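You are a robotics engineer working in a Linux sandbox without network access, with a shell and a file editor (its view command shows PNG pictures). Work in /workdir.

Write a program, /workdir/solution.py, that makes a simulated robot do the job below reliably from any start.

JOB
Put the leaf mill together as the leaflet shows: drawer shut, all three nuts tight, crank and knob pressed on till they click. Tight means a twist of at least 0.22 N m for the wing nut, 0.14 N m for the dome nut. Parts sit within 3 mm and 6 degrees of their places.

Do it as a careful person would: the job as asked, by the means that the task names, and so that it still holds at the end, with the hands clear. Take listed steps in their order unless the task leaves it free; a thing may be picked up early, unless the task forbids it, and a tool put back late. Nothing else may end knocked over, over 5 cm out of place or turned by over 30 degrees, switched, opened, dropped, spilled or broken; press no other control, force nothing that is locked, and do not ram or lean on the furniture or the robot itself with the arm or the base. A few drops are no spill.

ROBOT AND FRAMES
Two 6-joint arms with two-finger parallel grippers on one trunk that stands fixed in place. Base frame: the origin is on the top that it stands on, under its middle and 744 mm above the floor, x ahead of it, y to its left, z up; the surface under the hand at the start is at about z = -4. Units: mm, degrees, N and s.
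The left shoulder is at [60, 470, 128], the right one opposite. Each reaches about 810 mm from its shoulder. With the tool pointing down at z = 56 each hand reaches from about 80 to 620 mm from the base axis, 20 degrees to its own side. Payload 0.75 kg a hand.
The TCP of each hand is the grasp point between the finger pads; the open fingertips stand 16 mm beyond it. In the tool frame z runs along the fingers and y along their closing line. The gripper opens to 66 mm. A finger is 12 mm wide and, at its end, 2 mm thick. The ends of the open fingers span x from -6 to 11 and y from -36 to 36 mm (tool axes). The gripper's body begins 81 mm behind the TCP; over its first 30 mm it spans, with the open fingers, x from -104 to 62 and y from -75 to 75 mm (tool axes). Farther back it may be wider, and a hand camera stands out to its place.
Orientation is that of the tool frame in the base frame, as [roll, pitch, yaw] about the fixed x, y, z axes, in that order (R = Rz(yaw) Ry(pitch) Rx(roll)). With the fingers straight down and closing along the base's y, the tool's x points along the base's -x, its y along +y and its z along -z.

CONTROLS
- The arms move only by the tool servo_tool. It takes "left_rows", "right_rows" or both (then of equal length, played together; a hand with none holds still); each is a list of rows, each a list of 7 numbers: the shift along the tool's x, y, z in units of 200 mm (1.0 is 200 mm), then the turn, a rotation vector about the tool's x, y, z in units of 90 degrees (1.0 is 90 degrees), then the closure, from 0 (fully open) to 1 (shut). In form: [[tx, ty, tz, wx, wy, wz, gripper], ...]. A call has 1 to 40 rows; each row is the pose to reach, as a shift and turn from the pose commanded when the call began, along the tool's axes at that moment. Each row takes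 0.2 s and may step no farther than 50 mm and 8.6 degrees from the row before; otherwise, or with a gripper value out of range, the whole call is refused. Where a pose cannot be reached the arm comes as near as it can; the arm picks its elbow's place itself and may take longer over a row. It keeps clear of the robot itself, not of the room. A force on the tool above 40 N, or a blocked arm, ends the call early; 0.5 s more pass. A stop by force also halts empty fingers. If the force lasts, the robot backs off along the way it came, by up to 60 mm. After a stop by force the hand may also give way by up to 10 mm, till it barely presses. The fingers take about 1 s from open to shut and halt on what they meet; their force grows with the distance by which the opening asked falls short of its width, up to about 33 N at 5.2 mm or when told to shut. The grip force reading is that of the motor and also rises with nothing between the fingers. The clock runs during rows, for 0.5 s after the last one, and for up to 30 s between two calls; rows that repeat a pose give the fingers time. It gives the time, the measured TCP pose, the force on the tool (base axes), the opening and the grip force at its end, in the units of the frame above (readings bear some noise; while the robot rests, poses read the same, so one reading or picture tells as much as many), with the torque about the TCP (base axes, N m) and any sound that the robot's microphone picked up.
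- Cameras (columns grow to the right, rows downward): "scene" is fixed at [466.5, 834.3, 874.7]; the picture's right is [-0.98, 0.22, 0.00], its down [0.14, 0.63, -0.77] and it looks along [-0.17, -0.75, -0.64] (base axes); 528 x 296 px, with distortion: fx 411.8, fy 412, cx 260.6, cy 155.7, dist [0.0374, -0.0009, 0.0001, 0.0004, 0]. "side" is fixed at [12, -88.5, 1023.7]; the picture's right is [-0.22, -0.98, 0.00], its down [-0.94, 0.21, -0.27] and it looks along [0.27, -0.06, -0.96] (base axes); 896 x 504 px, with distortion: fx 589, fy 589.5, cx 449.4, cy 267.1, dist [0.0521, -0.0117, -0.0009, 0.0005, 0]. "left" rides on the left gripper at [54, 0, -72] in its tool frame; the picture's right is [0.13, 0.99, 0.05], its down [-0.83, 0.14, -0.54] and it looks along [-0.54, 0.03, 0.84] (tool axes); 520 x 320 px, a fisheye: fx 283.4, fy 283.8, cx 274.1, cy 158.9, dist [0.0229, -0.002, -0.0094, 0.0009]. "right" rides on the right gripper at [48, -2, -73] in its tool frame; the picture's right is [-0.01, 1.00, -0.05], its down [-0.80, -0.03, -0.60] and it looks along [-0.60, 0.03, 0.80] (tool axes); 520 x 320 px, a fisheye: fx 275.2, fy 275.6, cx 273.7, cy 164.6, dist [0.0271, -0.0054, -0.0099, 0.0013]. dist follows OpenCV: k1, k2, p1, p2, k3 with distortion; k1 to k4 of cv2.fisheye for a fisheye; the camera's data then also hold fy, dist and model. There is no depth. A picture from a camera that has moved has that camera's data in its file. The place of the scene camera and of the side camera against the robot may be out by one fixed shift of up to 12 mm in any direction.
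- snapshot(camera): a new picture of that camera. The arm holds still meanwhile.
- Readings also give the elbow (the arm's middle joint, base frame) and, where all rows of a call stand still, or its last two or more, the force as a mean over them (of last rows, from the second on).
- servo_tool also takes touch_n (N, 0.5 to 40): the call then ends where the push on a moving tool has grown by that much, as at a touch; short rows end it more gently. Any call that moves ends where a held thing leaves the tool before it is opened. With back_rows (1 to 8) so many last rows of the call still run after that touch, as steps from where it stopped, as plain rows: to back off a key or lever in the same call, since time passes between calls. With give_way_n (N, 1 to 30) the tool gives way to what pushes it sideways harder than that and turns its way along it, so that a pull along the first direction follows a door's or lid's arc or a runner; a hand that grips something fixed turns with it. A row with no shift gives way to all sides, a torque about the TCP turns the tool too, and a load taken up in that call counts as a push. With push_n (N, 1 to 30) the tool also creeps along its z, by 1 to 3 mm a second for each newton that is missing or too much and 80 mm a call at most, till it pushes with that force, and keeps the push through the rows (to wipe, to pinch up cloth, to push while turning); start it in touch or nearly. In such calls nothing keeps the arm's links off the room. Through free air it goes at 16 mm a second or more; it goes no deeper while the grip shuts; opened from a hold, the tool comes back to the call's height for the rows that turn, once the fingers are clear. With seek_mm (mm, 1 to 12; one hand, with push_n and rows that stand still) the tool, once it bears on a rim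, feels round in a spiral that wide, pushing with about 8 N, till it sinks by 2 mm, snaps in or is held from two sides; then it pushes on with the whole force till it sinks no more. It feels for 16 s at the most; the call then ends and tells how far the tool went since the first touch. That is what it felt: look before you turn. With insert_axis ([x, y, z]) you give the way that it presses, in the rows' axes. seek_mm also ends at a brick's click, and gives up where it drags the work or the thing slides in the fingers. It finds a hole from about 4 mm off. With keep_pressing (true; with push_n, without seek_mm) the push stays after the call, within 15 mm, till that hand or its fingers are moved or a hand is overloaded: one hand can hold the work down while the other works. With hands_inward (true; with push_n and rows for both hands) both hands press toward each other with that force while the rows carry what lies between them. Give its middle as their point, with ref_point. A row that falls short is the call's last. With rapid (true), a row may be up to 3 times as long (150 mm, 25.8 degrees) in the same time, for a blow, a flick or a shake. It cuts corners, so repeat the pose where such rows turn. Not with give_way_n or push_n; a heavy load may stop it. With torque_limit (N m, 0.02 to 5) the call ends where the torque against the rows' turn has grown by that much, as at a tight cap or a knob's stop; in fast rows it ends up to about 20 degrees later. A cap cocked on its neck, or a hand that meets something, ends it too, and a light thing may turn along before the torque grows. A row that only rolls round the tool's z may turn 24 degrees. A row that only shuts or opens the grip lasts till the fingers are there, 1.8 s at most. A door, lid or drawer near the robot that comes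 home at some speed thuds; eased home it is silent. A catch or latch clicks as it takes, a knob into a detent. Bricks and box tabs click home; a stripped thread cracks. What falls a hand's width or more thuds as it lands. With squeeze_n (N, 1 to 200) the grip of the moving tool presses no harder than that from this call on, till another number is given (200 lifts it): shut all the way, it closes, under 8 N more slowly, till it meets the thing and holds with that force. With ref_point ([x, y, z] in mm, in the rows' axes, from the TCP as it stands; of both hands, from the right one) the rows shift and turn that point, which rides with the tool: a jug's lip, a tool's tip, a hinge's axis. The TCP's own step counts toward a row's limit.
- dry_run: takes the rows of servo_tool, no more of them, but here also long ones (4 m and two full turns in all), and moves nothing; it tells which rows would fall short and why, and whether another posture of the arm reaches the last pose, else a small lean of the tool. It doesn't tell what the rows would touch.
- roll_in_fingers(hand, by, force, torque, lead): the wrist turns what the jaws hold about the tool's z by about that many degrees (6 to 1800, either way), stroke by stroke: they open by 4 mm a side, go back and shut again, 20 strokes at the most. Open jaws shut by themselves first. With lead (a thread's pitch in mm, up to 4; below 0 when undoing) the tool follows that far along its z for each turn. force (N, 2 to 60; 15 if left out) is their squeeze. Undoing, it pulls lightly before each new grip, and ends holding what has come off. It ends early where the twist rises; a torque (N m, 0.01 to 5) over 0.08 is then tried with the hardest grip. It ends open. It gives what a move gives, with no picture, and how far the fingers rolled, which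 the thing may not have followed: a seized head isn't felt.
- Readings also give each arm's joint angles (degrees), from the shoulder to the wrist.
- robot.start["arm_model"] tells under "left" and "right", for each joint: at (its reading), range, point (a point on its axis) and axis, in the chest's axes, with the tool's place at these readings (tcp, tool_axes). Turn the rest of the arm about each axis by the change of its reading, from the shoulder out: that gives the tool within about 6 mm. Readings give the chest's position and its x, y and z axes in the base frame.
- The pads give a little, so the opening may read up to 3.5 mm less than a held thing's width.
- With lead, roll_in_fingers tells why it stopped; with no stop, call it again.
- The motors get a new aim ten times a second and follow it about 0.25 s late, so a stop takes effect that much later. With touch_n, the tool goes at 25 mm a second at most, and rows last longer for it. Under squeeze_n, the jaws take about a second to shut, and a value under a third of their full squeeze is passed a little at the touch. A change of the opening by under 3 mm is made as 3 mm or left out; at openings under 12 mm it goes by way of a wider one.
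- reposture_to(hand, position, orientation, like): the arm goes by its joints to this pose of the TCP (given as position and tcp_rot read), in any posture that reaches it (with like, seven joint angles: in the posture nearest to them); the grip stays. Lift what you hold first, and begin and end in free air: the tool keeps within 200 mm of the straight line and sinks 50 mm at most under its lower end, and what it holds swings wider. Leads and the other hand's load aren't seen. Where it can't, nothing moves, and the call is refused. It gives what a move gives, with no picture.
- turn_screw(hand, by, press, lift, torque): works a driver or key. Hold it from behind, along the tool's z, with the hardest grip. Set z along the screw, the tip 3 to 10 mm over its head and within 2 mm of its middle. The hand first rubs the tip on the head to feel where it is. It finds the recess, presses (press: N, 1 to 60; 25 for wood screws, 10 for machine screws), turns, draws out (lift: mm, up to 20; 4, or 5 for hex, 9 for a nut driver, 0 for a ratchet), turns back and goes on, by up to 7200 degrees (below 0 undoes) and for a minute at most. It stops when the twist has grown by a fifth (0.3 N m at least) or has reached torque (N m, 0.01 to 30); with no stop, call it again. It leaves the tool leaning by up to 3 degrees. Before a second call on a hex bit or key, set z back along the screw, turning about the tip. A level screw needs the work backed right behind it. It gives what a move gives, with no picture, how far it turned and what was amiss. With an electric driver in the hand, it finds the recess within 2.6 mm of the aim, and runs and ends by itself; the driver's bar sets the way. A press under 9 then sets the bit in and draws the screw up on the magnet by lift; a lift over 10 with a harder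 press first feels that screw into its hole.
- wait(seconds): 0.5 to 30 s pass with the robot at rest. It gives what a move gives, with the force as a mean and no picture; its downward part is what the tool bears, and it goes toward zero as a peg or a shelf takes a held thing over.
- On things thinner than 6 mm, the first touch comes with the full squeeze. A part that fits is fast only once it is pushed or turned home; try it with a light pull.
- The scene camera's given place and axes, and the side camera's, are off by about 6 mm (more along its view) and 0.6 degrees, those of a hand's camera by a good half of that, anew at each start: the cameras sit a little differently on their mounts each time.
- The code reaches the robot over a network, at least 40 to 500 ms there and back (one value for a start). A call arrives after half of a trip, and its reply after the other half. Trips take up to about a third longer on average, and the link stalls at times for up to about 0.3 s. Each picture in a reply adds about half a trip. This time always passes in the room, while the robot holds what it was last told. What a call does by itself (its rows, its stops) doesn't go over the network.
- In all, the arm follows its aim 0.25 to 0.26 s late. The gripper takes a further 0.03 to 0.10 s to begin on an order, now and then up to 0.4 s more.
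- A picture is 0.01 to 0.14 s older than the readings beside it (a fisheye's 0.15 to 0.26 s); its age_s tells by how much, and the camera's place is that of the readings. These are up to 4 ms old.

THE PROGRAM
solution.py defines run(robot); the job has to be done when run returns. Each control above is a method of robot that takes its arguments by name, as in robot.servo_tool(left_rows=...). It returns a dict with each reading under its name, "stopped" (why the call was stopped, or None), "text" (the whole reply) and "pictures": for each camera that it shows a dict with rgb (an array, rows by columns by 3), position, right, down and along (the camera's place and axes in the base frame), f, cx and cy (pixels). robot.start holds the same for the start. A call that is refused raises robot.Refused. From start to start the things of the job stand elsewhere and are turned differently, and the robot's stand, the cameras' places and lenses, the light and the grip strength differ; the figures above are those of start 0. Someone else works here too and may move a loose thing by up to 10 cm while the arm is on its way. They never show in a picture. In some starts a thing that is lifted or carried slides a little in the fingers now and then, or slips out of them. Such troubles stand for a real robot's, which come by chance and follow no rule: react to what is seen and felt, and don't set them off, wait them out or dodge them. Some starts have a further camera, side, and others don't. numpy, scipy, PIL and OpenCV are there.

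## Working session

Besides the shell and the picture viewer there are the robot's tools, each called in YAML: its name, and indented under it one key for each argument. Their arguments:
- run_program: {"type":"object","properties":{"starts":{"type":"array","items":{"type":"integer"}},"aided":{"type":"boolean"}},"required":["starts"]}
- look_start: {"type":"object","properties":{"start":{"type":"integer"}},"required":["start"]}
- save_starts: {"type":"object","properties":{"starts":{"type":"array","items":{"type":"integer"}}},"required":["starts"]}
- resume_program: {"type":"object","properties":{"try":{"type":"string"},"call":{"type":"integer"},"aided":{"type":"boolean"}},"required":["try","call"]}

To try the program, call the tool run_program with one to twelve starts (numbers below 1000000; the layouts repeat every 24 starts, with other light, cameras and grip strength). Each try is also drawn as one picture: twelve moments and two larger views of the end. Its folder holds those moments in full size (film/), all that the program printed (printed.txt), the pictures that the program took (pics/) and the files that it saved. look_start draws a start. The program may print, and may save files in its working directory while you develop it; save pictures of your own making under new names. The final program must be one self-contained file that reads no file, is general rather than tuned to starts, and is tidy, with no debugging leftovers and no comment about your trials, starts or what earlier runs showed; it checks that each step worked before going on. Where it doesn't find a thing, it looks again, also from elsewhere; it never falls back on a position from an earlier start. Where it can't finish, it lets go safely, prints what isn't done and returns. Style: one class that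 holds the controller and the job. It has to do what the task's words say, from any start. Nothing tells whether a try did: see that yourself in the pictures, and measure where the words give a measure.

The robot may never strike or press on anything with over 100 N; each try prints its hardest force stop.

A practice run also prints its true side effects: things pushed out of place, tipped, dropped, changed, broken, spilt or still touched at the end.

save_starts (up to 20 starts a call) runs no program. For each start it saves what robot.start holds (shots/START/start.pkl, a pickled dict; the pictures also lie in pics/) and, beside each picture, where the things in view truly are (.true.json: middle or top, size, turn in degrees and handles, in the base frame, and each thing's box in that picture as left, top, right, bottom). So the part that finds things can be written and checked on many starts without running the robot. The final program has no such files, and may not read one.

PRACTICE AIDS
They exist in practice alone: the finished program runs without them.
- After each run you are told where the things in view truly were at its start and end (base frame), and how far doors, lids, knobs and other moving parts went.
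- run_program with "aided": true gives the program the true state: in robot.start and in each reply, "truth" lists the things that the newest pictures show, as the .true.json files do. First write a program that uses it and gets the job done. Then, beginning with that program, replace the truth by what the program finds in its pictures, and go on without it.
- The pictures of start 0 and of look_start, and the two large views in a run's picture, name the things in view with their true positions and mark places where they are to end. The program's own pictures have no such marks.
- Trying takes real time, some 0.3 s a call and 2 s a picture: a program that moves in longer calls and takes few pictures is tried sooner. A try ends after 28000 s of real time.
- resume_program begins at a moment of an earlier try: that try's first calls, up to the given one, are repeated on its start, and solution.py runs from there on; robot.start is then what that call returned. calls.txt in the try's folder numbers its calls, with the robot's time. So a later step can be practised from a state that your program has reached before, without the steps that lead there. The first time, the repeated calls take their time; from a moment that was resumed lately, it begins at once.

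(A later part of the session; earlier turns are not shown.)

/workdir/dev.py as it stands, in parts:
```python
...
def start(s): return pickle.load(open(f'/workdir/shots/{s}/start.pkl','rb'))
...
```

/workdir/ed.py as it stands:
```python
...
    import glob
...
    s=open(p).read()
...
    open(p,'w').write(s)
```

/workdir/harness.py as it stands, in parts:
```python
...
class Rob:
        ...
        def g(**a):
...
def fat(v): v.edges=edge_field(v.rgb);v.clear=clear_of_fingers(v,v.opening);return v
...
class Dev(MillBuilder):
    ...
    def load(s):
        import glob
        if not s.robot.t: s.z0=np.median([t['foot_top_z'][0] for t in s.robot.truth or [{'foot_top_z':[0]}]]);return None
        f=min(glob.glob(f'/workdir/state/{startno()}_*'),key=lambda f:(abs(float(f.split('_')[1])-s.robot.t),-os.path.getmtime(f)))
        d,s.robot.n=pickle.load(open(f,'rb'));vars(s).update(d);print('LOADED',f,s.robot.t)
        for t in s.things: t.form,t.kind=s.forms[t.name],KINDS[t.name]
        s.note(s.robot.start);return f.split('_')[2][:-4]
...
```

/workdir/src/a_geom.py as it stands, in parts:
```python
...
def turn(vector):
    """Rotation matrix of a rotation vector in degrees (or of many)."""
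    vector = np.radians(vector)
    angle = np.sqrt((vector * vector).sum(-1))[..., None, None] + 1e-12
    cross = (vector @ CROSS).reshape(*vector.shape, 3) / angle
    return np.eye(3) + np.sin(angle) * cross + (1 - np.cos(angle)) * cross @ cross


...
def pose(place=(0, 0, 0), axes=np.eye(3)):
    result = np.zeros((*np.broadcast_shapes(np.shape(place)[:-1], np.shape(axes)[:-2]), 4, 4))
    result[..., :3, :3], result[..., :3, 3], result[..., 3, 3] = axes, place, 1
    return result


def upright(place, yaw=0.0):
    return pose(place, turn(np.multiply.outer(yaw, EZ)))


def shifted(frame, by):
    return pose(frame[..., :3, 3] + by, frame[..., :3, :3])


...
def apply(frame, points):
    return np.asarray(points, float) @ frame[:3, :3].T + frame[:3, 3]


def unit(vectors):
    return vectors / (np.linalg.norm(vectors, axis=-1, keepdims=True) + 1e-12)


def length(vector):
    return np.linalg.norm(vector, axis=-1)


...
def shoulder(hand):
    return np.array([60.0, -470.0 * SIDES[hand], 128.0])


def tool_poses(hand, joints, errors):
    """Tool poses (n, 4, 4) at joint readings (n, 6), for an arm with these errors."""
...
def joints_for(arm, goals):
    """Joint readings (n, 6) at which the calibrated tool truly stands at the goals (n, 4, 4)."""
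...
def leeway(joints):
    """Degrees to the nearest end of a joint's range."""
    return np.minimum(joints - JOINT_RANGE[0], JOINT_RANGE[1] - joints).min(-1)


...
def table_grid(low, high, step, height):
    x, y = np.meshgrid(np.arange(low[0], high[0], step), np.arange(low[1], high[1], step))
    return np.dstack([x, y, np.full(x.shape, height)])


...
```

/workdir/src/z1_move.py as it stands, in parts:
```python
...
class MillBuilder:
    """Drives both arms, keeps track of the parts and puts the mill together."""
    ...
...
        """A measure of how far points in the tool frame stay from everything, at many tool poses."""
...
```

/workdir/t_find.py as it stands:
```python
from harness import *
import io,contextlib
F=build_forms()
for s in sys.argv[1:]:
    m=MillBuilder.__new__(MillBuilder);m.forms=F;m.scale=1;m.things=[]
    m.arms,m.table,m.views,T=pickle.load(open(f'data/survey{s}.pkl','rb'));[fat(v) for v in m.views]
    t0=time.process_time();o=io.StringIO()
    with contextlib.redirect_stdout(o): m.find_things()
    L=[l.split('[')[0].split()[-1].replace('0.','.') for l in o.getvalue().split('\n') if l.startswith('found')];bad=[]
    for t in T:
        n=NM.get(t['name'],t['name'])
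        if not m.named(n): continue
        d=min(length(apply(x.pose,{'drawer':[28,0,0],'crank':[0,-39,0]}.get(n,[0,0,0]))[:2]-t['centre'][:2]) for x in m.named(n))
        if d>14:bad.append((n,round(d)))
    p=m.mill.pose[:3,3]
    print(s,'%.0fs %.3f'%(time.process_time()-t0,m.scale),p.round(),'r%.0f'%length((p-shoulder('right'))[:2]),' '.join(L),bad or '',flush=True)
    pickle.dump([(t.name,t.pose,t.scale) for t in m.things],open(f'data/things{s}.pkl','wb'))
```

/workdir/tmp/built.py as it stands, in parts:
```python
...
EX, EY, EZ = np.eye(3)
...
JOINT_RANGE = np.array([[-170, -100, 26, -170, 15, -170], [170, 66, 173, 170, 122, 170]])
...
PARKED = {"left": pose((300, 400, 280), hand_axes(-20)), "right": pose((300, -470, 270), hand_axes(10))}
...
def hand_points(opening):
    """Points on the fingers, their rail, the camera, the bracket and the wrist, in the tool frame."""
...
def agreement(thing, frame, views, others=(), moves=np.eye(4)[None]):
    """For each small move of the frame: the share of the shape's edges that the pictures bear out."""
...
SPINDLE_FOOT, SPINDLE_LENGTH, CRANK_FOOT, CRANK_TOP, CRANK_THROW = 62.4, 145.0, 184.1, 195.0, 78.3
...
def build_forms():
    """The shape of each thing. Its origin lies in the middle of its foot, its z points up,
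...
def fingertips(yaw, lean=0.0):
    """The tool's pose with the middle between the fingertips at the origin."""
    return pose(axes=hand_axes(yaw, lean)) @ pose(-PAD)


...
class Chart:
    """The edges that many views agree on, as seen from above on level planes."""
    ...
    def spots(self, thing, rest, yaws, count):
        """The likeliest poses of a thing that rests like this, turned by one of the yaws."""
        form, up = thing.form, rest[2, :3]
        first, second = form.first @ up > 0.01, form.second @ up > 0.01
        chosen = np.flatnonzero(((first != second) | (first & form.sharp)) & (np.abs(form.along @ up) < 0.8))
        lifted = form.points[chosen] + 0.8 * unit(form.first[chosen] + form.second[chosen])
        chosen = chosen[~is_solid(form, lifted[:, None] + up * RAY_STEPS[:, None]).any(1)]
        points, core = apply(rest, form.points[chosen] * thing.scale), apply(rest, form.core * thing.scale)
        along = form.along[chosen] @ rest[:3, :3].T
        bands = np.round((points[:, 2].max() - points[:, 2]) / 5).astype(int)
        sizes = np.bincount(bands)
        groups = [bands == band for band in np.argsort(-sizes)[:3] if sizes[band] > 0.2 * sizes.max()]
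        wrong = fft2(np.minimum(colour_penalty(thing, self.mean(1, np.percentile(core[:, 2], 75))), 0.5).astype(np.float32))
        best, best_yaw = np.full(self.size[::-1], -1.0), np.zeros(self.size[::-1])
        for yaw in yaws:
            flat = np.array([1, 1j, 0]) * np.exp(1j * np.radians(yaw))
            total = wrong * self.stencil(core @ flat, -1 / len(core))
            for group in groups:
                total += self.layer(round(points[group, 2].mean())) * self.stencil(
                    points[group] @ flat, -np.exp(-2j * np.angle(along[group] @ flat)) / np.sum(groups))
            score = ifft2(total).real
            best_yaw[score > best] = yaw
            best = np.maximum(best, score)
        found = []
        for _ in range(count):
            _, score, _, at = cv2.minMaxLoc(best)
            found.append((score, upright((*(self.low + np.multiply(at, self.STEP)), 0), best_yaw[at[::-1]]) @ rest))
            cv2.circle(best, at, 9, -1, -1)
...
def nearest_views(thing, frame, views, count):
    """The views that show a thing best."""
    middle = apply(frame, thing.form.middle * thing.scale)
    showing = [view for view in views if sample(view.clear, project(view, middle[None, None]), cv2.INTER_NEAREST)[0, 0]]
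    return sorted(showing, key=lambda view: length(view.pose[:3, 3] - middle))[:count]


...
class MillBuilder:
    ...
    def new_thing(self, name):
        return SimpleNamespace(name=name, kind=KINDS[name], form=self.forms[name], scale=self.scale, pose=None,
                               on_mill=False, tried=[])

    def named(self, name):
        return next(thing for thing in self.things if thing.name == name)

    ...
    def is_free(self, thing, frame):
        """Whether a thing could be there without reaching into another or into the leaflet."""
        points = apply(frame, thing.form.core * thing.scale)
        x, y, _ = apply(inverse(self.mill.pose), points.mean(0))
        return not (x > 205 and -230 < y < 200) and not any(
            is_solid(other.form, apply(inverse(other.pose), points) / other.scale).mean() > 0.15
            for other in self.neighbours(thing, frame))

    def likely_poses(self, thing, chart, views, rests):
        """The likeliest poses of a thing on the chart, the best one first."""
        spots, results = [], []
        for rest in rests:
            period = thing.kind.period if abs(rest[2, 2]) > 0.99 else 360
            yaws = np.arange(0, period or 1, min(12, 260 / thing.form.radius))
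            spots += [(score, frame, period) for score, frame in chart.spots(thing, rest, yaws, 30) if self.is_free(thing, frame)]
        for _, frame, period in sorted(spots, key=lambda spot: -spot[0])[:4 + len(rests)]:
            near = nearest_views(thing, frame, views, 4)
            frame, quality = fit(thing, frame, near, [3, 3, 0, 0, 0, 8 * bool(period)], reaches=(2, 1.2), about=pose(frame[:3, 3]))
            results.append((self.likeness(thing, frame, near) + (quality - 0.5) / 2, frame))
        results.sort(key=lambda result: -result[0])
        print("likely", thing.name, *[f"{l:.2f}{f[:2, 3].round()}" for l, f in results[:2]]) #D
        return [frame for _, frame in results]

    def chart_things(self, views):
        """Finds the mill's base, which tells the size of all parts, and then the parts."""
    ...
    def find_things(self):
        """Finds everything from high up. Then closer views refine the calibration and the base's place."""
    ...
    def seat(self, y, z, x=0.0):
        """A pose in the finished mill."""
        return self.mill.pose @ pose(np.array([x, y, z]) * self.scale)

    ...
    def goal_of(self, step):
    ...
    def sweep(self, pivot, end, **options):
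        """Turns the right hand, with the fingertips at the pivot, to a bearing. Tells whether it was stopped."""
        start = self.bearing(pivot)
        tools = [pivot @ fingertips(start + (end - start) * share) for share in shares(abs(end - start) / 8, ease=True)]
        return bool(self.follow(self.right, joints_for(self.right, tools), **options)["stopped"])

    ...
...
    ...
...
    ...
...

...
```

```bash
            first, last = min(((first, first + by) for first in wrapped(heading(crank.pose[:3, 1] @ start[:3, :3]) + np.array([0, 180]))
                               for by in (angle, angle - 360 * np.sign(angle))), key=lambda pair: np.abs(pair).max())
            arm.closure = 1 - (width * self.scale + 12) / 66
            self.travel(arm, shifted(start, EZ * 30) @ fingertips(first))
            self.settle(arm, start @ fingertips(first), 0.7)
            slack = (arm.tool @ inverse(fingertips(first)) - start)[:3, 3] @ arm.tool[:3, 0]
            last = np.clip(last + self.bearing(start) - first, -160, 160)
            self.open_to(arm, 0)
            end = pose(self.seat(0, tip)[:3, 3], start[:3, :3])
            self.sweep(end, last, push=0 * EZ)
            self.settle(arm, end @ fingertips(last) @ pose(EX * slack), 0.5)
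            self.release(arm, 5, 30)
            before, crank.pose = crank.pose, upright(self.seat(0, CRANK_FOOT)[:3, 3], heading(crank.pose[:3, 0]) + last - first)
            self.carry_along(before)
        raise Trouble("the crank doesn't stand as it should")

    def fork(self, lean):
        """The left hand's pose in the crank's frame, with the crank's end between its fingers."""
        return pose(np.array([0, 10 - CRANK_THROW, 4]) * self.scale) @ fingertips(90, lean)

    def hold_crank(self):
        """Turns the crank towards the left hand, which then keeps it from turning along with the dome nut."""
        arm, crank, clearance, options = self.left, self.named("crank"), self.room(self.named("crank")), []
        for yaw in range(170, 261, 10):
            for lean in range(50, 81, 5):
                tools = shifted(upright(crank.pose[:3, 3], yaw) @ self.fork(lean), np.outer((-5, 25, 50), EZ))
                joints = joints_for(arm, tools)
                merit = min(leeway(joints).min(), 12) + clearance(tools, hand_points(50), 20).min() / 2
                options.append((merit + min(lean, 72) / 3 - np.abs(joints[:, 3]).max() / 40, yaw, lean))
        _, yaw, lean = max(options)
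        print("fork", max(options)) #D
        self.turn_crank(yaw, 2.5)
        self.find_spindle()
        self.make_way_for(arm)
        arm.closure = 0.25
        self.travel(arm, shifted(crank.pose @ self.fork(lean), EZ * 45))
        view = self.look(arm)
        seen, quality = locate(crank, crank.pose, [view], [2.5, 2.5, 2, 0, 0, 1])
        print("left sees", quality, (seen - crank.pose)[:3, 3], arm.joints) #D
        self.settle(arm, seen @ self.fork(lean), 1.5)
        self.open_to(arm, 19.2 * self.scale + 3)
        self.show(view, crank, "fork", False); self.show(self.look(arm), crank, "fork", False) #D

    def fit_dome_nut(self, step):
        arm, nut = self.right, step.thing
        if not nut.on_mill:
            self.prepare(step)
        self.make_way_for(arm)
        self.hold_crank()
        self.left.busy = True
        if not nut.on_mill:
            self.bring(step)
        spindle, height = self.named("spindle").pose, min(self.in_mill(nut.pose)[2], step.z + step.tight + 0.7)
        for _ in range(25):
            pivot = self.pivot(apply(spindle, EZ * (height + 3.5 - SPINDLE_FOOT) * self.scale))
            if not arm.load:
                arm.closure = 1 - (25.8 * self.scale + 11) / 66
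                if length((arm.tool - pivot)[:2, 3]) > 12:
                    self.travel(arm, shifted(pivot, EZ * 25) @ fingertips(130))
                self.sweep(shifted(pivot, EZ * 4), 130)
                self.settle(arm, pivot @ fingertips(130), 0.9)
                self.open_to(arm, 0)
                if abs(arm.opening - 25.3 * self.scale) > 2.5:
                    raise Lost(nut)
            start, arm.load = self.bearing(pivot), None
            tight = self.stroke(step, shifted(pivot, -EZ), DOME_NUT_TWIST)
            height = max(step.z, height - (start - self.bearing(pivot)) / 290)
            nut.pose = self.seat(0, height)
            self.open_to(arm, 25.8 * self.scale + 11)
            self.show(self.look(arm), nut, "dome", False); self.tell("dome nut", "crank", "bearing bar") #D
            if tight:
                break
        self.glide(arm, shifted(arm.tool, EZ * 30))
        self.let_crank_go()
        if not (self.is_seated(step) and tight):
            raise Trouble("the dome nut isn't tight")

    def let_crank_go(self):
        self.make_way_for(self.left)
        self.left.busy = False
        self.release(self.left, 12, 45)
        self.park(self.left)

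    # ------------------------------------------------------------ the whole job

    def straighten(self):
        """Sets the bearing bar and the crank as the leaflet shows them, and the spindle upright."""
        step = next(step for step in self.steps if step.name == "bearing bar")
        bar = step.thing
        for _ in range(3):
            self.turn_crank(heading(self.mill.pose[:3, 0]), 0.8)
            self.measure(bar, [2, 2, 0.3, 0, 0, 8])
            twist = wrapped(heading((inverse(self.mill.pose) @ bar.pose)[:3, 0]), 180)
            if abs(twist) < 3.5:
                return
            grasp, bar.pose, _ = self.prepare(step)
            self.grip(self.right, bar, grasp)
            for share in shares(abs(twist) / 10, ease=False):
                self.feed(bar.pose @ upright((0, 0, 0), -twist * share))
            self.release(self.right, 4, 20)
        raise Trouble("the bearing bar isn't straight")

    def let_go(self):
        """After trouble: a part that is on the mill stays there, any other is set down."""
        for arm in self.arms:
            if arm.load:
                self.check_load(arm)
            thing = arm.load
            if thing is None or thing.on_mill:
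                if not arm.busy and (thing or arm.closure == 1):
                    self.release(arm, 5, 20)
            elif thing.name == "spindle":
                block = pose(self.in_peg_block()[:3, 3], (arm.tool @ arm.grip)[:3, :3])
                self.travel(arm, shifted(block, EZ * 40) @ inverse(arm.grip))
                self.lead([shifted(block, EZ * height) for height in (32, 23, 15, 0)], -EZ)
                self.release(arm, 5, 70)
            else:
                self.set_down(arm, self.place_for_load(arm))
        if self.left.busy:
            self.let_crank_go()

    def place_for_load(self, arm):
        clearance, points = self.room(arm.load), hand_points(arm.opening + 11)
        for place in self.free_places(arm, arm.load):
            frames = place @ upright((0, 0, 0), np.arange(0, 360, arm.load.kind.period or 30))
            tools = frames @ inverse(arm.grip)
            merit = np.minimum(leeway(joints_for(arm, tools)), clearance(tools, points)) - self.cramping(arm, tools)
            if merit.max() > 4:
                return frames[merit.argmax()]
        raise Trouble(f"there is no place for the {arm.load.name}")

    def attempt(self, action, step=None):
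        """Does an action, and tries again after trouble."""
        lost = None
        for count in range(9):
            try:
                if count:
                    self.let_go()
                if lost:
                    self.find_again(lost)
                    lost = None
                return action(step) if step else action()
            except (Trouble, self.robot.Refused) as trouble:
                print("TROUBLE", trouble, [(f.name, f.lineno) for f in __import__("traceback").extract_tb(trouble.__traceback__)][1:]) #D
                lost, last = getattr(trouble, "thing", lost), trouble
                if step and step.thing.on_mill:
                    step.tries = min(step.tries + 1, 3)
        raise Trouble(last)

    def assign_parts(self):
        """Of two like parts, the one that lies farther left goes to the left."""
        free = sorted(self.things, key=lambda thing: -thing.pose[1, 3])
        for step in self.steps:
            step.thing = free.pop([thing.name for thing in free].index(step.name))

    def do(self, step):
        actions = {"drawer": self.fit_drawer, "wing nut": self.fit_wing_nut, "dome nut": self.fit_dome_nut}
        if step.name == "knob":
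            self.attempt(self.straighten)
        self.attempt(actions.get(step.name, self.mount), step)

    def build(self):
        left = [step.name for step in self.steps] + ["straightening"]
        try:
            self.attempt(self.find_things)
            self.assign_parts()
            for step in self.steps:
                self.do(step)
                left.pop(0)
            self.attempt(self.straighten)
            print("The mill is put together.")
        except Trouble as trouble:
            print(f"Stopped, as {trouble}. Not done: {', '.join(left)}.")
        for action in (self.let_go, lambda: self.park(self.right), lambda: self.park(self.left)):
            with suppress(Trouble, self.robot.Refused):
                action()


def run(robot):
    MillBuilder(robot).build()
E
python3 - <<'E'
def sub(p,*prs):
    s=open(p).read()
    for a,b in zip(prs[::2],prs[1::2]):
        assert s.count(a)==1,(a,s.count(a));s=s.replace(a,b)
    open(p,'w').write(s)
open('ed.py','w').write('''def sub(p,*prs):
    import glob
    p=glob.glob('/workdir/src/'+p+'*')[0] if '.' not in p else p
    s=open(p).read()
    for a,b in zip(prs[::2],prs[1::2]):
        assert s.count(a)==1,(a,s.count(a));s=s.replace(a,b)
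    open(p,'w').write(s)
''')
sub('src/a_geom.py','from types','from contextlib import suppress\nfrom types','import cKDTree','import ConvexHull, cKDTree')
sub('src/z1_move.py','''class MillBuilder:''','''class Lost(Trouble):
    """A part isn't where it should be."""

    def __init__(self, thing):
        super().__init__(f"the {thing.name} isn't where it was")
        self.thing = thing


class MillBuilder:''','grip=None, mounts=[])','grip=None, busy=False, mounts=[])',
'def room(self, left_out=None):','def room(self, left_out=None, *more):','[apply(self.mill.pose, LEAFLET)] +','[apply(self.mill.pose, LEAFLET), *more] +',
'''        own = [shoulder(arm.name)[:2], (0, 0)]
        gaps = [length(apply(tool, hand_points(66))[:, :2] - middle).min() for middle in own]
        if min(gaps) > 135:
            return True
        nearer = shifted(tool, 5 * unit(np.append(own[np.argmin(gaps)] - tool[:2, 3], 0)))
''','''        nearer = shifted(tool, 5 * unit((shoulder(arm.name) - tool[:3, 3]) * [1, 1, 0]))
''','if length((arm.tool - PARKED[arm.name])[:3, 3]) > 30:','if length((arm.tool - PARKED[arm.name])[:3, 3]) > 30 and not arm.busy:')
sub('src/e_parts.py','tries=0,\n','tries=0, snug=False,\n','''DOWN_STUD, DOWN_SPINDLE =''','''def on_spindle(step):
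    return step.y == 0 and step.stops[0] > 190


WING_NUT_TWIST, DOME_NUT_TWIST = 0.42, 0.28  # N m as read, with a margin for the wrist's friction
DOWN_STUD, DOWN_SPINDLE =''','FRONT, SILL, SOCKET_TOP, DECK, STUD_TOP, STUD_SPAN = -47.0, 12.6, 66.9, 72.4, 123.8, 73.5','FRONT, SILL, SOCKET_TOP, DECK, STUD_TOP, STUD_SPAN, PLATE_REST = -47.0, 12.6, 66.9, 72.4, 123.8, 73.5, 12.5')
sub('src/f_find.py','class Chart:','TABLE = (20, -610), (620, 350)  # the corners of the part that is searched\n\n\nclass Chart:','def nearest_views','''def middle_of(thing):
    return apply(thing.pose, thing.form.middle * thing.scale)


def resting_poses(thing):
    """The unlike ways in which a thing can lie on a level face at height 0."""
    hull = ConvexHull(thing.form.points)
    downs = hull.equations[:, :3]
    if not thing.kind.period:
        downs = np.c_[length(downs[:, :2]), 0 * downs[:, 1], downs[:, 2]]
    downs = unit(np.unique(np.vstack([-EZ, downs]).round(3), axis=0))
    depths = (hull.points[hull.vertices] @ downs.T).max(0)
    heights, kept = depths - downs @ thing.form.middle, []
    for i in np.argsort(heights):
        twins = downs[i] * [[1, 1, 1], [-1, -1, 1]][:1 + (thing.kind.period == 180)]
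        steady = heights[i] < heights[downs @ downs[i] > 0.98].min() + 0.02 and heights[i] < 45
        if steady and all((twins @ downs[k]).max() < 0.96 for k in kept):
            kept.append(i)
    return [pose(EZ * depths[i] * thing.scale, Rotation.align_vectors([-EZ], [downs[i]])[0].as_matrix()) for i in kept]


def nearest_views''')
E
python3 - <<'E'
from harness import *
F=build_forms()
for n in list(KINDS)[1:]:
    t=SimpleNamespace(form=F[n],kind=KINDS[n],scale=1);t0=time.time()
    print(n,*[f"{(-r[2,:3]).round(2)}{r[2,3]:.1f}" for r in resting_poses(t)])
print(len(hand_points(66)),hand_points(66)[258:262])
E
```

```text
drawer [-0. -0. -1.]0.0 [ 0.05 -0.    1.  ]43.9 [-0.66 -0.   -0.75]5.6 [-0.62 -0.    0.79]39.9 [ 0.07 -1.   -0.  ]44.2 [ 0.07  1.   -0.  ]44.2
clamp plate [ 0. -0.  1.]8.1 [-0. -0. -1.]0.0 [-1. -0. -0.]28.1
hopper [-0. -0. -1.]0.0 [ 0. -0.  1.]56.0 [ 0.61 -0.   -0.79]10.2 [ 0.92 -0.   -0.4 ]21.0
peg block [ 0. -0.  1.]32.5 [-0. -0. -1.]0.0 [-1. -0. -0.]24.3 [-0. -1. -0.]24.3 [ 1. -0. -0.]24.3 [ 0.  1. -0.]24.3 [-0.58 -0.58  0.57]46.3 [-0.58  0.58  0.57]46.3 [0.58 0.58 0.57]46.3 [ 0.58 -0.58  0.57]46.3 [-0.58 -0.58 -0.57]27.8 [-0.58  0.58 -0.57]27.8 [ 0.58  0.58 -0.57]27.8 [ 0.58 -0.58 -0.57]27.8
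bearing bar [ 0. -0.  1.]15.3 [-0. -0. -1.]0.0 [-1. -0. -0.]11.6 [-0.56  0.57  0.6 ]44.6 [0.56 0.57 0.6 ]44.6 [ 0.58  0.6  -0.56]37.0 [-0.58  0.6  -0.56]37.0
crank [-0. -0. -1.]0.0 [ 1.   -0.01 -0.  ]10.4 [-1.   -0.01 -0.  ]10.4 [ 0.95 -0.01  0.31]13.3 [-0.95 -0.01  0.31]13.3 [-0.73  0.11  0.68]15.0 [0.62 0.14 0.77]15.0 [0.06 0.23 0.97]13.1
ring burr [ 0. -0.  1.]27.0 [-0. -0. -1.]0.0 [ 1. -0. -0.]27.0
cone burr [-0. -0. -1.]0.0 [ 0.95 -0.    0.32]16.9 [ 0. -0.  1.]25.4
spacer [ 1. -0. -0.]8.6 [ 0. -0.  1.]26.8 [-0. -0. -1.]0.0
knob [ 0.98 -0.   -0.19]9.2 [ 0.98 -0.    0.2 ]18.0 [ 0. -0.  1.]32.9 [ 0.36 -0.    0.93]32.4 [-0. -0. -1.]0.0
nylon collar [ 0. -0.  1.]11.6 [-0. -0. -1.]0.0 [ 1. -0. -0.]10.6
dome nut [-0. -0. -1.]0.0 [ 0.24 -0.    0.97]19.7 [ 0.63 -0.    0.78]19.0 [ 1. -0. -0.]12.9 [ 0.95 -0.    0.31]15.7
foot bearing [ 1. -0. -0.]8.4 [-0. -0. -1.]0.0 [ 0. -0.  1.]23.4
flanged bush [ 0. -0.  1.]14.3 [-0. -0. -1.]0.0 [ 0.79 -0.   -0.62]5.0 [ 1. -0. -0.]11.4
wing nut [-1.   -0.08 -0.  ]7.9 [ 0.97 -0.25 -0.  ]7.9 [-0.82 -0.    0.57]13.0 [-0. -0. -1.]0.0 [ 0.72 -0.59 -0.36]7.3 [ 0.72  0.59 -0.36]7.3 [-0.    0.78 -0.62]6.2 [ 0. -0.  1.]20.2
spindle [ 1. -0. -0.]3.6
422 [[  9.5  33.7  16. ]
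 [  9.5  35.7  16. ]
 [-24.  -75.  -77. ]
 [-24.  -65.  -77. ]]
```

```bash
cd /workdir && python3 - <<'E'
from ed import sub
sub('f_find','''        steady = heights[i] < heights[downs @ downs[i] > 0.98].min() + 0.02 and heights[i] < 45
''','''        tipped = turn(8 * unit(np.cross(downs[i], thing.form.core - thing.form.middle))) @ downs[i]
        steady = heights[i] < min(45, ((corners - thing.form.middle) @ tipped.T).max(0).min())
''','''    depths = (hull.points[hull.vertices] @ downs.T).max(0)
''','''    depths = (corners @ downs.T).max(0)
''','downs = hull.equations[:, :3]','downs, corners = hull.equations[:, :3], hull.points[hull.vertices]')
sub('t_find.py','m.find_things()','m.chart_things(m.views)',"l.split('[')[0].split()[-1].replace('0.','.') for l in o.getvalue().split('\\n') if l.startswith('found')","'/'.join(x.split()[-1].replace('0.','') for x in l.split('[')[:2]) for l in o.getvalue().split('\\n') if l.startswith('likely')")
E
(python3 t_find.py 0 1 2 3 4 5 6 7 8 9 10 11 > tmp/f1.txt 2>&1 &) ; python3 t_find.py 12 13 14 15 16 17 18 19 20 21 22 23 > tmp/f2.txt 2>&1; sleep 8; cat tmp/f1.txt tmp/f2.txt | sed -E 's/\[ ?[0-9. -]*\] r[0-9]*//'
```

```text
Traceback (most recent call last):
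  File "/workdir/t_find.py", line 13, in <module>
    d=min(length(apply(x.pose,{'drawer':[28,0,0],'crank':[0,-39,0]}.get(n,[0,0,0]))[:2]-t['centre'][:2]) for x in m.named(n))
                                                                                                                  ~~~~~~~^^^
TypeError: 'types.SimpleNamespace' object is not iterable
Traceback (most recent call last):
  File "/workdir/t_find.py", line 13, in <module>
    d=min(length(apply(x.pose,{'drawer':[28,0,0],'crank':[0,-39,0]}.get(n,[0,0,0]))[:2]-t['centre'][:2]) for x in m.named(n))
                                                                                                                  ~~~~~~~^^^
TypeError: 'types.SimpleNamespace' object is not iterable
```

```bash
cd /workdir && sed -i 's/for x in m.named(n))/for x in m.things if x.name==n)/' t_find.py && (python3 t_find.py 0 1 2 3 4 5 6 7 8 9 10 11 > tmp/f1.txt 2>&1 &) ; cd /workdir; python3 t_find.py 12 13 14 15 16 17 18 19 20 21 22 23 > tmp/f2.txt 2>&1; sleep 8; cat tmp/f1.txt tmp/f2.txt | sed -E 's/\[ ?[0-9. -]*\] r[0-9]*//'
cat > t_plan.py <<'E'
from harness import *
import io,contextlib
F=build_forms()
import lib; lib.build_forms=lambda:F
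class Fake(MillBuilder):
    def __init__(s,n):
        st=pickle.load(open(f'shots/{n}/start.pkl','rb'));super().__init__(SimpleNamespace(start=st,Refused=ZeroDivisionError))
        A,s.table,_,_=pickle.load(open(f'data/survey{n}.pkl','rb'));s.notes=[];s.cur='';s.rowsn=0
        for a,b in zip(s.arms,A): a.errors=b.errors;s.set(a,joints_for(a,[PARKED[a.name]])[0])
        for nm,p,c in pickle.load(open(f'data/things{n}.pkl','rb')):
            s.scale=c;t=s.new_thing(nm);t.pose=p;s.things.append(t)
        s.mill=s.things[0];s.plate_rest=apply(s.named("clamp plate").pose, table_grid((-55, -80), (56, 81), 10, 0).reshape(-1, 3));s.assign_parts()
    def set(s,a,j): a.joints=np.array(j);a.tool=tool_poses(a.name,a.joints[None],a.errors)[0]
    def follow(s,a,path,**k):
        path=np.array(path);l=leeway(path).min();s.rowsn+=len(path)
        if a.closure<1: a.opening=66-66*a.closure
        if l<0: s.notes.append(f'{s.cur}:lee{l:.0f}j{np.minimum(path-JOINT_RANGE[0],JOINT_RANGE[1]-path).min(0).argmin()+1}{a.name[0]}@{sys._getframe(2).f_code.co_name}')
        P=hand_points(a.opening);T=tool_poses(a.name,path[::2],a.errors);c=s.room(a.load)(T,P[P[:,2]<-30],6).min()
        if c<2.5: s.notes.append(f'{s.cur}:hit{c:.1f}@{sys._getframe(2).f_code.co_name}')
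        if not all(s.is_allowed(a,t,103) for t in T[T[:,2,3]<90]): s.notes.append(f'{s.cur}:body@{sys._getframe(2).f_code.co_name}')
        s.set(a,path[-1]);s.clicked=True;return {'stopped':None}
    def open_to(s,a,o): a.closure=1-o/66;a.opening=min(66,o) or s.w
    def grip(s,a,t,g): s.w=g.width*t.scale;super().grip(a,t,g)
    def look(s,a): return None
    def show(s,*a):pass
    def tell(s,*a):pass
    def refit(s,*a): return True
    def check_grip(s,a): pass
    def stroke(s,st,p,t): s.sweep(p,-110);st.snug+=1;s.w=25.5*s.scale;return st.snug>2
    def is_allowed(s,a,t,r=110): return length(apply(t,hand_points(66))[:,:2]-shoulder(a.name)[:2]).min()>r
    def look_at(s,a,p,c=2,*r,**k):
        v=super().look_at(a,p,c,*r,**k)
        if len(v)<c: s.notes.append(f'{s.cur}:views{len(v)}')
        return v
    def find_spindle(s):
        s.look_at(s.right,s.seat(0,195)[:3,3],2,135);s.named('spindle').pose=s.seat(0,SPINDLE_FOOT)@pose(axes=turn(turn(EZ*rng.uniform(0,360))@EX*(1 if s.named('flanged bush').on_mill else 3.8)));return 1
    def measure(s,t,sp,yaw=None):
        s.look_at(s.right,apply(t.pose,t.form.middle*[1,1,1.7]*t.scale),2,120+t.form.radius/2,yaw)
        if 'nut' in t.name: t.pose[2,3]=s.seat(0,107.7 if 'wing' in t.name else 195)[2,3]
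        return 1
    def move_aside(s,st):
        p=st.thing.pose[:2,3].round();super().move_aside(st);s.notes.append(f'>{st.name.split()[-1][:4]}'+('' if p[1]>0 else 'R'))
if __name__=='__main__':
  for n in map(int,sys.argv[1:]):
    rng=np.random.default_rng(n);m=Fake(n);t0=time.process_time()
    with contextlib.redirect_stdout(open(f'tmp/plan{n}.txt','w')):
        for st in m.steps:
            m.cur=st.name.split()[-1]
            try: {"drawer": m.fit_drawer, "wing nut": m.fit_wing_nut, "dome nut": lambda st:(m.fit_dome_nut(st),m.straighten())}.get(st.name,m.mount)(st)
            except Trouble as e:
                m.notes.append(f'!!{st.name}: {e} @{[f.name for f in traceback.extract_tb(e.__traceback__)][-3:]}');st.thing.pose=m.seat(st.y,st.z,FRONT*(st.name=='drawer'));st.thing.on_mill=True;m.right.load=m.left.load=None
    print(n,f'{time.process_time()-t0:.0f}s',*dict.fromkeys(m.notes),flush=True)
E
python3 t_plan.py 0
```

```text
0 19s 0.982  52/33 84/34 84/03 64/13 74/36 76/58 75/11 87/38 98/95 95/12 88/07 91/-01 1.00/54 79/43 84/30 49/45 45/05 
1 18s 0.998  67/43 90/33 91/03 71/12 76/32 79/60 73/08 80/40 1.01/95 95/26 1.00/10 94/02 1.05/64 77/29 91/19 37/09 09/-06 [('wing nut', 348)]
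2 18s 0.997  57/54 87/39 91/05 75/17 80/36 77/62 86/14 87/52 99/97 97/04 1.01/15 98/04 1.07/63 86/46 89/32 40/12 12/02 [('wing nut', 429)]
3 17s 0.990  57/46 87/40 95/04 60/09 65/26 59/39 78/06 70/44 1.00/93 93/13 90/03 95/06 89/51 87/21 82/19 49/44 44/09 
4 18s 1.036  68/42 86/36 85/10 78/08 80/42 78/58 86/13 84/35 1.00/97 97/06 99/-05 92/03 1.01/63 75/26 81/28 46/13 13/13 [('wing nut', 187)]
5 18s 0.983  65/47 89/38 99/-06 72/12 86/47 63/50 85/02 71/43 93/91 91/-05 96/17 97/-09 1.07/60 84/40 98/26 09/-05 -05/-08 [('wing nut', 198), ('wing nut', 490)]
6 17s 0.994  57/42 94/46 91/01 62/22 83/41 65/50 78/02 70/42 97/93 93/09 97/25 1.03/-06 1.01/54 86/34 93/27 06/-03 -03/-03 [('wing nut', 346), ('wing nut', 262)]
7 16s 0.995  54/40 90/42 85/09 52/09 86/48 67/53 82/18 83/50 1.02/1.02 1.02/-01 89/35 1.01/-02 1.01/54 74/43 91/21 48/08 08/-09 [('wing nut', 94)]
8 16s 0.949  64/39 87/32 80/-00 71/12 72/32 73/57 85/18 74/33 98/87 87/13 91/24 86/-14 1.02/59 88/31 90/24 10/-04 19/-04 [('wing nut', 322), ('wing nut', 222)]
9 16s 1.042  65/43 78/34 84/27 63/09 82/43 69/54 82/23 85/47 98/96 96/03 97/08 89/28 1.07/38 85/28 75/30 04/01 01/-02 [('wing nut', 248), ('wing nut', 218)]
10 16s 0.977  59/44 92/36 91/05 53/09 75/38 54/41 78/12 68/51 1.06/97 97/12 88/14 91/09 1.00/60 81/31 96/23 09/-04 -04/-06 [('wing nut', 271), ('wing nut', 141)]
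11 15s 0.981  60/36 75/35 86/02 63/12 75/32 71/57 78/08 88/37 98/91 91/05 88/33 97/14 1.00/60 79/36 93/25 36/32 32/08 
12 17s 1.086  54/39 79/30 87/03 64/07 81/48 61/43 75/10 67/29 1.01/90 90/02 87/03 92/12 96/55 85/12 76/26 51/48 48/05 
13 18s 1.004  60/40 83/34 94/05 70/18 78/47 66/51 76/20 83/47 97/94 94/22 91/15 83/09 1.09/65 77/21 90/32 -01/-03 -03/-04 [('wing nut', 472), ('wing nut', 590)]
14 18s 0.989  63/46 74/19 78/13 61/02 61/20 82/60 83/14 78/40 92/88 88/-08 86/14 86/06 79/55 72/38 86/27 42/02 04/02 [('wing nut', 131)]
15 19s 1.016  60/44 84/32 87/06 62/17 83/40 84/63 86/10 70/36 95/91 91/-03 83/21 89/04 95/63 83/38 91/24 50/43 43/-00 
16 18s 1.080  59/38 85/36 87/-02 73/17 67/28 65/43 90/08 83/36 95/87 87/02 1.01/10 1.00/16 1.06/65 85/38 97/24 49/-09 -09/-10 [('wing nut', 102)]
17 18s 1.021  67/45 89/40 75/-13 62/13 53/16 66/48 72/13 80/34 1.01/89 89/02 86/14 92/09 1.03/64 87/37 94/27 50/11 11/10 [('wing nut', 68)]
18 18s 0.947  54/45 94/34 82/05 67/16 61/18 66/46 85/-00 87/40 98/89 89/-06 90/06 1.04/-01 89/63 85/41 98/25 41/19 19/13 [('wing nut', 174)]
19 16s 1.048  52/32 74/28 83/00 73/13 82/39 81/60 90/20 81/48 1.01/93 93/10 95/14 88/01 1.10/48 59/42 79/34 09/-02 -02/-02 [('wing nut', 221), ('wing nut', 222)]
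20 16s 1.080  61/48 88/41 93/00 72/18 78/38 70/57 82/06 83/48 1.01/93 93/03 98/09 1.00/15 1.02/41 87/38 81/25 08/-05 -05/-06 [('wing nut', 192), ('wing nut', 252)]
21 16s 0.945  61/45 91/38 75/07 61/04 86/44 64/46 75/01 65/41 98/91 91/09 94/23 96/13 89/59 82/19 89/19 40/16 16/07 [('wing nut', 147)]
22 16s 0.971  45/42 84/34 86/-01 36/14 81/39 64/44 71/04 81/47 99/83 83/10 85/24 96/09 91/50 68/36 82/24 35/06 06/-05 [('wing nut', 167)]
23 16s 1.010  51/34 85/29 85/11 70/13 84/39 70/54 84/13 79/45 99/95 95/12 89/17 93/09 1.07/66 87/29 92/23 07/-05 -05/-06 [('wing nut', 227), ('wing nut', 154)]Traceback (most recent call last):
  File "/workdir/t_plan.py", line 49, in <module>
    try: {"drawer": m.fit_drawer, "wing nut": m.fit_wing_nut, "dome nut": lambda st:(m.fit_dome_nut(st),m.straighten())}.get(st.name,m.mount)(st)
         ~~~~~~~~~~~~~~~~~~~~~~~~~~~~~~~~~~~~~~~~~~~~~~~~~~~~~~~~~~~~~~~~~~~~~~~~~~~~~~~~~~~~~~~~~~~~~~~~~~~~~~~~~~~~~~~~~~~~~~~~~~~~~~~~~~~~^^^^
  File "/workdir/tmp/built.py", line 1612, in fit_wing_nut
    nut.pose, quality = locate(nut, upright(self.seat(step.y, height)[:3, 3], heading(nut.pose[:3, 0])), [view],
                        ~~~~~~^^^^^^^^^^^^^^^^^^^^^^^^^^^^^^^^^^^^^^^^^^^^^^^^^^^^^^^^^^^^^^^^^^^^^^^^^^^^^^^^^^
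                               [0.8, 0.8, 0, 0, 0, 25])
                               ^^^^^^^^^^^^^^^^^^^^^^^^
  File "/workdir/tmp/built.py", line 583, in locate
    scores = agreement(thing, frame, views, others, about @ pose(guesses[:, :3], turn(guesses[:, 3:])) @ inverse(about))
  File "/workdir/tmp/built.py", line 519, in agreement
    chosen = seen_edges(thing, frame, view, others)
  File "/workdir/tmp/built.py", line 491, in seen_edges
    to_eye = apply(inverse(frame), view.pose[:3, 3]) / thing.scale - form.points
                                   ^^^^^^^^^
AttributeError: 'NoneType' object has no attribute 'pose'
```

```bash
cd /workdir && cat > tmp/d4.py <<'E'
import sys;sys.path.insert(0,'/workdir')
from harness import *
F=build_forms()
for s in (5,13,20):
    m=MillBuilder.__new__(MillBuilder);m.forms=F
    m.arms,m.table,V,T=pickle.load(open(f'data/survey{s}.pkl','rb'));[fat(v) for v in V]
    m.things=[SimpleNamespace(name=n,pose=p,scale=c,form=F[n],kind=KINDS[n]) for n,p,c in pickle.load(open(f'data/things{s}.pkl','rb')) if n!='wing nut'];m.scale=m.things[0].scale;m.mill=m.things[0]
    ch=Chart(V,m.table,*TABLE);t=m.new_thing('wing nut');W=np.array([x['centre'][:2] for x in T if x['name']=='wing nut'])
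    S=ch.spots(t,pose(EZ*m.table),np.arange(0,180,12),150)
    print(s,[(i,round(sc,2)) for i,(sc,f) in enumerate(S) if length(W-f[:2,3]).min()<5],[(i,round(sc,2),*f[:2,3].round().astype(int).tolist()) for i,(sc,f) in enumerate(S) if m.is_free(t,f)][:7],[(round(sc,2),*f[:2,3].round().astype(int).tolist()) for sc,f in S[:30:4]])
E
python3 tmp/d4.py
```

```text
5 [(49, 0.26), (52, 0.25)] [(4, 0.33, 542, 59), (5, 0.33, 545, -84), (7, 0.32, 436, 350), (8, 0.31, 538, 40), (10, 0.31, 549, -481), (11, 0.3, 535, -7), (12, 0.3, 545, -116)] [(0.37, 420, 128), (0.33, 542, 59), (0.31, 538, 40), (0.3, 545, -116), (0.29, 395, 132), (0.28, 469, 93), (0.28, 535, -23), (0.27, 460, 352)]
13 [(20, 0.31)] [(4, 0.35, 181, -450), (6, 0.34, 182, -464), (12, 0.32, 184, -522), (13, 0.32, 539, -14), (14, 0.32, 182, -488), (18, 0.31, 181, -543), (19, 0.31, 553, -191)] [(0.37, 203, -138), (0.35, 181, -450), (0.33, 196, -58), (0.32, 184, -522), (0.31, 299, -177), (0.31, 321, 3), (0.3, 231, -116), (0.3, 185, -505)]
20 [(78, 0.22), (84, 0.21)] [(8, 0.3, 520, 58), (9, 0.3, 434, 367), (11, 0.29, 518, -78), (12, 0.29, 520, 72), (13, 0.28, 175, -469), (15, 0.28, 175, -441), (16, 0.28, 518, -107)] [(0.36, 219, 27), (0.33, 499, -404), (0.3, 520, 58), (0.29, 520, 72), (0.28, 518, -107), (0.27, 518, -93), (0.26, 443, -275), (0.26, 269, 65)]
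```

```bash
cd /workdir && python3 - <<'E'
from ed import sub
sub('f_find','''        sizes = np.bincount(bands)
''','''        weights = 1 / (np.abs(unit(along[:, :2]) @ unit(along[:, :2]).T) > 0.94).sum(1)  # all directions count alike
        sizes = np.bincount(bands, weights)
''','''        wrong = fft2(''','''        weights /= weights @ np.sum(groups, axis=0)
        wrong = fft2(''','-np.exp(-2j * np.angle(along[group] @ flat)) / np.sum(groups))','-np.exp(-2j * np.angle(along[group] @ flat)) * weights[group])')
sub('z2','chart.spots(thing, rest, yaws, 30)','chart.spots(thing, rest, yaws, 60)')
sub('t_plan.py','lib.build_forms=lambda:F','lib.build_forms=lambda:F;lib.locate=lambda t,f,*a,**k:(f,1)')
E
python3 tmp/d4.py
```

```text
5 [(0, 0.65), (2, 0.58)] [(0, 0.65, 369, -424), (2, 0.58, 286, 220), (13, 0.21, 425, 359), (14, 0.19, 437, 360), (16, 0.17, 542, -520), (17, 0.15, 366, -411), (18, 0.15, 605, 378)] [(0.65, 369, -424), (0.5, 320, -407), (0.31, 307, -214), (0.22, 467, -277), (0.17, 542, -520), (0.14, 285, 233), (0.14, 129, -298), (0.13, 478, 79)]
13 [(0, 0.58)] [(0, 0.58, 321, 3), (1, 0.57, 385, 105), (12, 0.27, 294, 342), (14, 0.25, 420, 266), (16, 0.21, 320, 16), (17, 0.21, 391, 355), (18, 0.2, 384, 93)] [(0.58, 321, 3), (0.52, 321, -393), (0.34, 294, -358), (0.27, 294, 342), (0.21, 320, 16), (0.19, 320, -9), (0.16, 325, -112), (0.15, 555, -1)]
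20 [(0, 0.65), (1, 0.59)] [(0, 0.65, 306, 227), (1, 0.59, 289, 154), (7, 0.28, 425, 376), (15, 0.16, 345, 378), (17, 0.16, 329, 378), (20, 0.15, 285, 142), (22, 0.14, 434, 367)] [(0.65, 306, 227), (0.44, 224, -343), (0.26, 135, -186), (0.19, 280, 13), (0.16, 608, -162), (0.15, 285, 142), (0.13, 156, 90), (0.13, 203, 112)]
```

```bash
cd /workdir && (python3 t_find.py 0 1 2 3 4 5 6 7 8 9 10 11 > tmp/f1.txt 2>&1 &) ; cd /workdir; python3 t_find.py 12 13 14 15 16 17 18 19 20 21 22 23 > tmp/f2.txt 2>&1; sleep 10; cat tmp/f1.txt tmp/f2.txt | awk '{printf "%s:%s %s %s | ", $1,$(NF-2),$(NF-1),$NF}'; python3 t_plan.py 0
```

```text
0:84/30 -04/-04 -04/-05 | 1:91/19 14/-06 -06/-15 | 2:[('wing nut', 183)] | 3:82/19 -09/-10 -10/-12 | 4:[('wing nut', 189)] | 5:[('wing nut', 648)] | 6:[('wing nut', 144)] | 7:91/21 -06/-06 -06/-16 | 8:90/24 -07/-09 -09/-23 | 9:[('wing nut', 116)] | 10:('wing nut', 150)] | 11:[('wing nut', 81)] | 12:[('wing nut', 187)] | 13:[('wing nut', 123)] | 14:86/27 -18/-20 -20/-21 | 15:91/24 -10/-11 -11/-16 | 16:[('wing nut', 92)] | 17:[('wing nut', 68)] | 18:[('wing nut', 255)] | 19:[('wing nut', 82)] | 20:[('wing nut', 73)] | 21:89/19 19/-08 -08/-10 | 22:82/24 -06/-10 -10/-18 | 23:[('wing nut', 79)] | 0 19s >collR !!foot bearing: the foot bearing isn't home @['<module>', 'mount'] !!ring burr: the ring burr isn't home @['<module>', 'mount'] >spac >platR >nut bar:hit0.5@feed bar:hit0.6@mount !!flanged bush: the flanged bush isn't home @['<module>', 'mount'] !!crank: the crank isn't home @['<module>', 'mount'] nut:hit0.2@stroke !!knob: the knob isn't home @['<module>', 'mount']
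```

```bash
cd /workdir && python3 - <<'E'
from ed import sub
sub('z2','''            near = nearest_views(thing, frame, views, 4)
''','''            near = nearest_views(thing, frame, views, 4)
            if period and thing.form.radius < 25 > thing.form.top:
                turns = upright(apply(frame, thing.form.middle), np.arange(0, period, 12)) @ shifted(frame, -apply(frame, thing.form.middle))
                frame = max(turns, key=lambda turned: agreement(thing, turned, near)[0])
''')
sub('t_plan.py',"        if 'nut' in t.name:","        if t.name in('foot bearing','ring burr','flanged bush','crank','knob'): t.pose[2,3]=s.goal_of(next(x for x in s.steps if x.thing is t))[2,3]\n        if 'nut' in t.name:")
E
(python3 t_find.py 0 1 2 3 4 5 6 7 8 9 10 11 > tmp/f1.txt 2>&1 &) ; cd /workdir; python3 t_find.py 12 13 14 15 16 17 18 19 20 21 22 23 > tmp/f2.txt 2>&1; sleep 10; cat tmp/f1.txt tmp/f2.txt | awk '{printf "%s:%s %s %s | ", $1,$2,$(NF-1),$NF}'
```

```text
0:18s 49/46 46/-04 | 1:18s 37/36 36/-07 | 2:17s 49/40 40/11 | 3:17s 49/44 44/04 | 4:16s 46/38 38/00 | 5:18s 34/32 32/-03 | 6:17s 37/31 31/-04 | 7:16s 48/42 42/11 | 8:16s 44/43 43/10 | 9:17s 41/36 36/02 | 10:18s 39/38 38/-03 | 11:16s 36/32 32/10 | 12:18s 51/48 48/06 | 13:18s 46/43 43/-02 | 14:17s 42/33 33/-12 | 15:16s 50/43 43/01 | 16:16s 49/45 45/03 | 17:18s 50/43 43/08 | 18:17s 41/35 35/-03 | 19:17s 32/29 29/03 | 20:16s 36/31 31/01 | 21:16s 39/38 38/07 | 22:17s 44/35 35/-11 | 23:16s 36/32 32/-03 | 
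```

```bash
cd /workdir && (python3 t_plan.py 0 1 2 3 4 5 6 7 8 9 10 11 > tmp/f1.txt 2>&1 &) ; cd /workdir; python3 t_plan.py 12 13 14 15 16 17 18 19 20 21 22 23 > tmp/f2.txt 2>&1; sleep 15; cat tmp/f1.txt tmp/f2.txt | cut -c1-420
```

```text
0 19s >collR >spac >platR >nut bar:hit0.5@feed bar:hit0.6@mount nut:hit0.2@stroke
1 21s >bearR >spac >platR >nut >nutR >hopp >bush >collR nut:hit0.2@stroke
2 22s >draw >spac >platR >nut >nutR >coll nut:hit0.1@stroke
3 18s >bearR >spac >nut >hopp >coll nut:hit0.5@stroke
4 19s >collR >spac plate:lee-5j5r@grip plate:lee-8j5r@bring plate:lee-0j5r@release plate:lee-0j5r@look_at >nut bar:hit2.2@feed bar:hit2.2@mount >bush nut:hit0.2@stroke
5 21s >draw >spac spacer:lee-7j5r@look_at >platR >nut nut:hit0.5@stroke >knob
6 18s >bushR >spac spacer:lee-2j5r@park >nut >hopp hopper:lee-1j5r@bring hopper:lee-2j5r@look_at bar:hit2.3@feed bar:hit2.4@mount nut:hit0.2@stroke
7 17s >spac >nut bar:hit1.7@feed bar:hit1.9@mount nut:hit0.3@stroke
8 19s >spac !!spacer: there is no free way @['make_way_for', 'park', 'travel'] plate:lee-4j5r@look_at >platR >nut >hopp bar:hit2.2@feed bar:hit2.2@mount nut:hit0.1@stroke
9 18s >bearR >spac >nut >hopp hopper:lee-2j5r@bring nut:hit0.4@stroke
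10 16s drawer:lee-8j5r@grip drawer:hit1.2@feed drawer:hit2.1@release >spac >nut bar:hit1.6@feed bar:hit1.6@mount >bush nut:hit0.2@stroke
11 16s >spac >nut >hopp nut:hit0.4@stroke
12 22s >draw drawer:lee-7j5l@park !!cone burr: the cone burr can't be brought within reach @['prepare', 'move_aside', 'move_aside'] !!ring burr: the ring burr can't be brought within reach @['prepare', 'move_aside', 'move_aside'] >spac plate:lee-9j5r@grip !!clamp plate: there is no free way @['mount', 'bring', 'travel'] nut:lee-9j5r@look_at >nut >bushR nut:hit0.4@stroke
13 18s >spac plate:lee-6j5r@grip plate:lee-7j5r@bring >nut nut:hit0.3@stroke
14 17s >collR >spac >nut >hopp bar:hit1.3@feed bar:hit1.5@mount nut:hit0.4@stroke
15 21s >spac !!spacer: there is no free way @['make_way_for', 'park', 'travel'] plate:lee-7j5r@look_at >platR >nut bar:hit2.0@feed bar:hit2.0@mount >nutR nut:hit0.2@stroke
16 20s >bearR >spac >nut >hopp >barR bar:hit2.4@feed nut:hit0.2@stroke
17 20s >bearR >spac plate:hit1.8@settle >platR >nut >hopp >collR nut:hit0.1@stroke
18 15s >burr burr:lee-0j5r@bring >spac nut:lee-7j5l@grip >nut !!dome nut: the dome nut can't be brought within reach @['prepare', 'move_aside', 'move_aside']
19 19s >bear >spac !!clamp plate: there is no free way @['grip', 'grip', 'travel'] >nut >hopp >collR nut:hit0.3@stroke
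20 18s >bushR >spac !!clamp plate: the clamp plate can't be brought within reach @['prepare', 'move_aside', 'move_aside'] >nut >hopp nut:hit0.3@stroke
21 18s burr:lee-3j5r@bring >spac >nut >hopp bush:lee-5j5r@grip >bushR nut:hit0.2@stroke
22 19s >knobR drawer:hit2.0@feed drawer:hit2.0@release >spac >platR >nut bar:hit1.5@feed bar:hit1.5@mount nut:hit0.3@stroke
23 16s >spac >platR >nut bar:hit2.4@feed bar:hit1.5@feed bar:hit1.4@mount nut:hit0.3@stroke
```

```bash
cd /workdir && cat > solution.py <<'E'
import sys; sys.path.insert(0,'/workdir')
from harness import *
def run(robot):
    sys.stdout=open('log.txt','w',buffering=1)
    m=MillBuilder(robot);a=m.right;a.closure=.4
    for az in (0,40,90):
      for lean in (0,20,35):
        o=[]
        for yaw in (0,45,90,120,145,165):
            lo,hi=90,200
            for _ in range(5):
                r=(lo+hi)/2;p=shoulder('right')*[1,1,0]+turn(EZ*az)@EX*(r+5)+EZ*2
                if m.is_allowed(a,pose(p)@fingertips(az+yaw,lean)): hi=r
                else: lo=r
            o.append(round(hi))
        print(az,lean,o)
E
```

```text
(no output)
```

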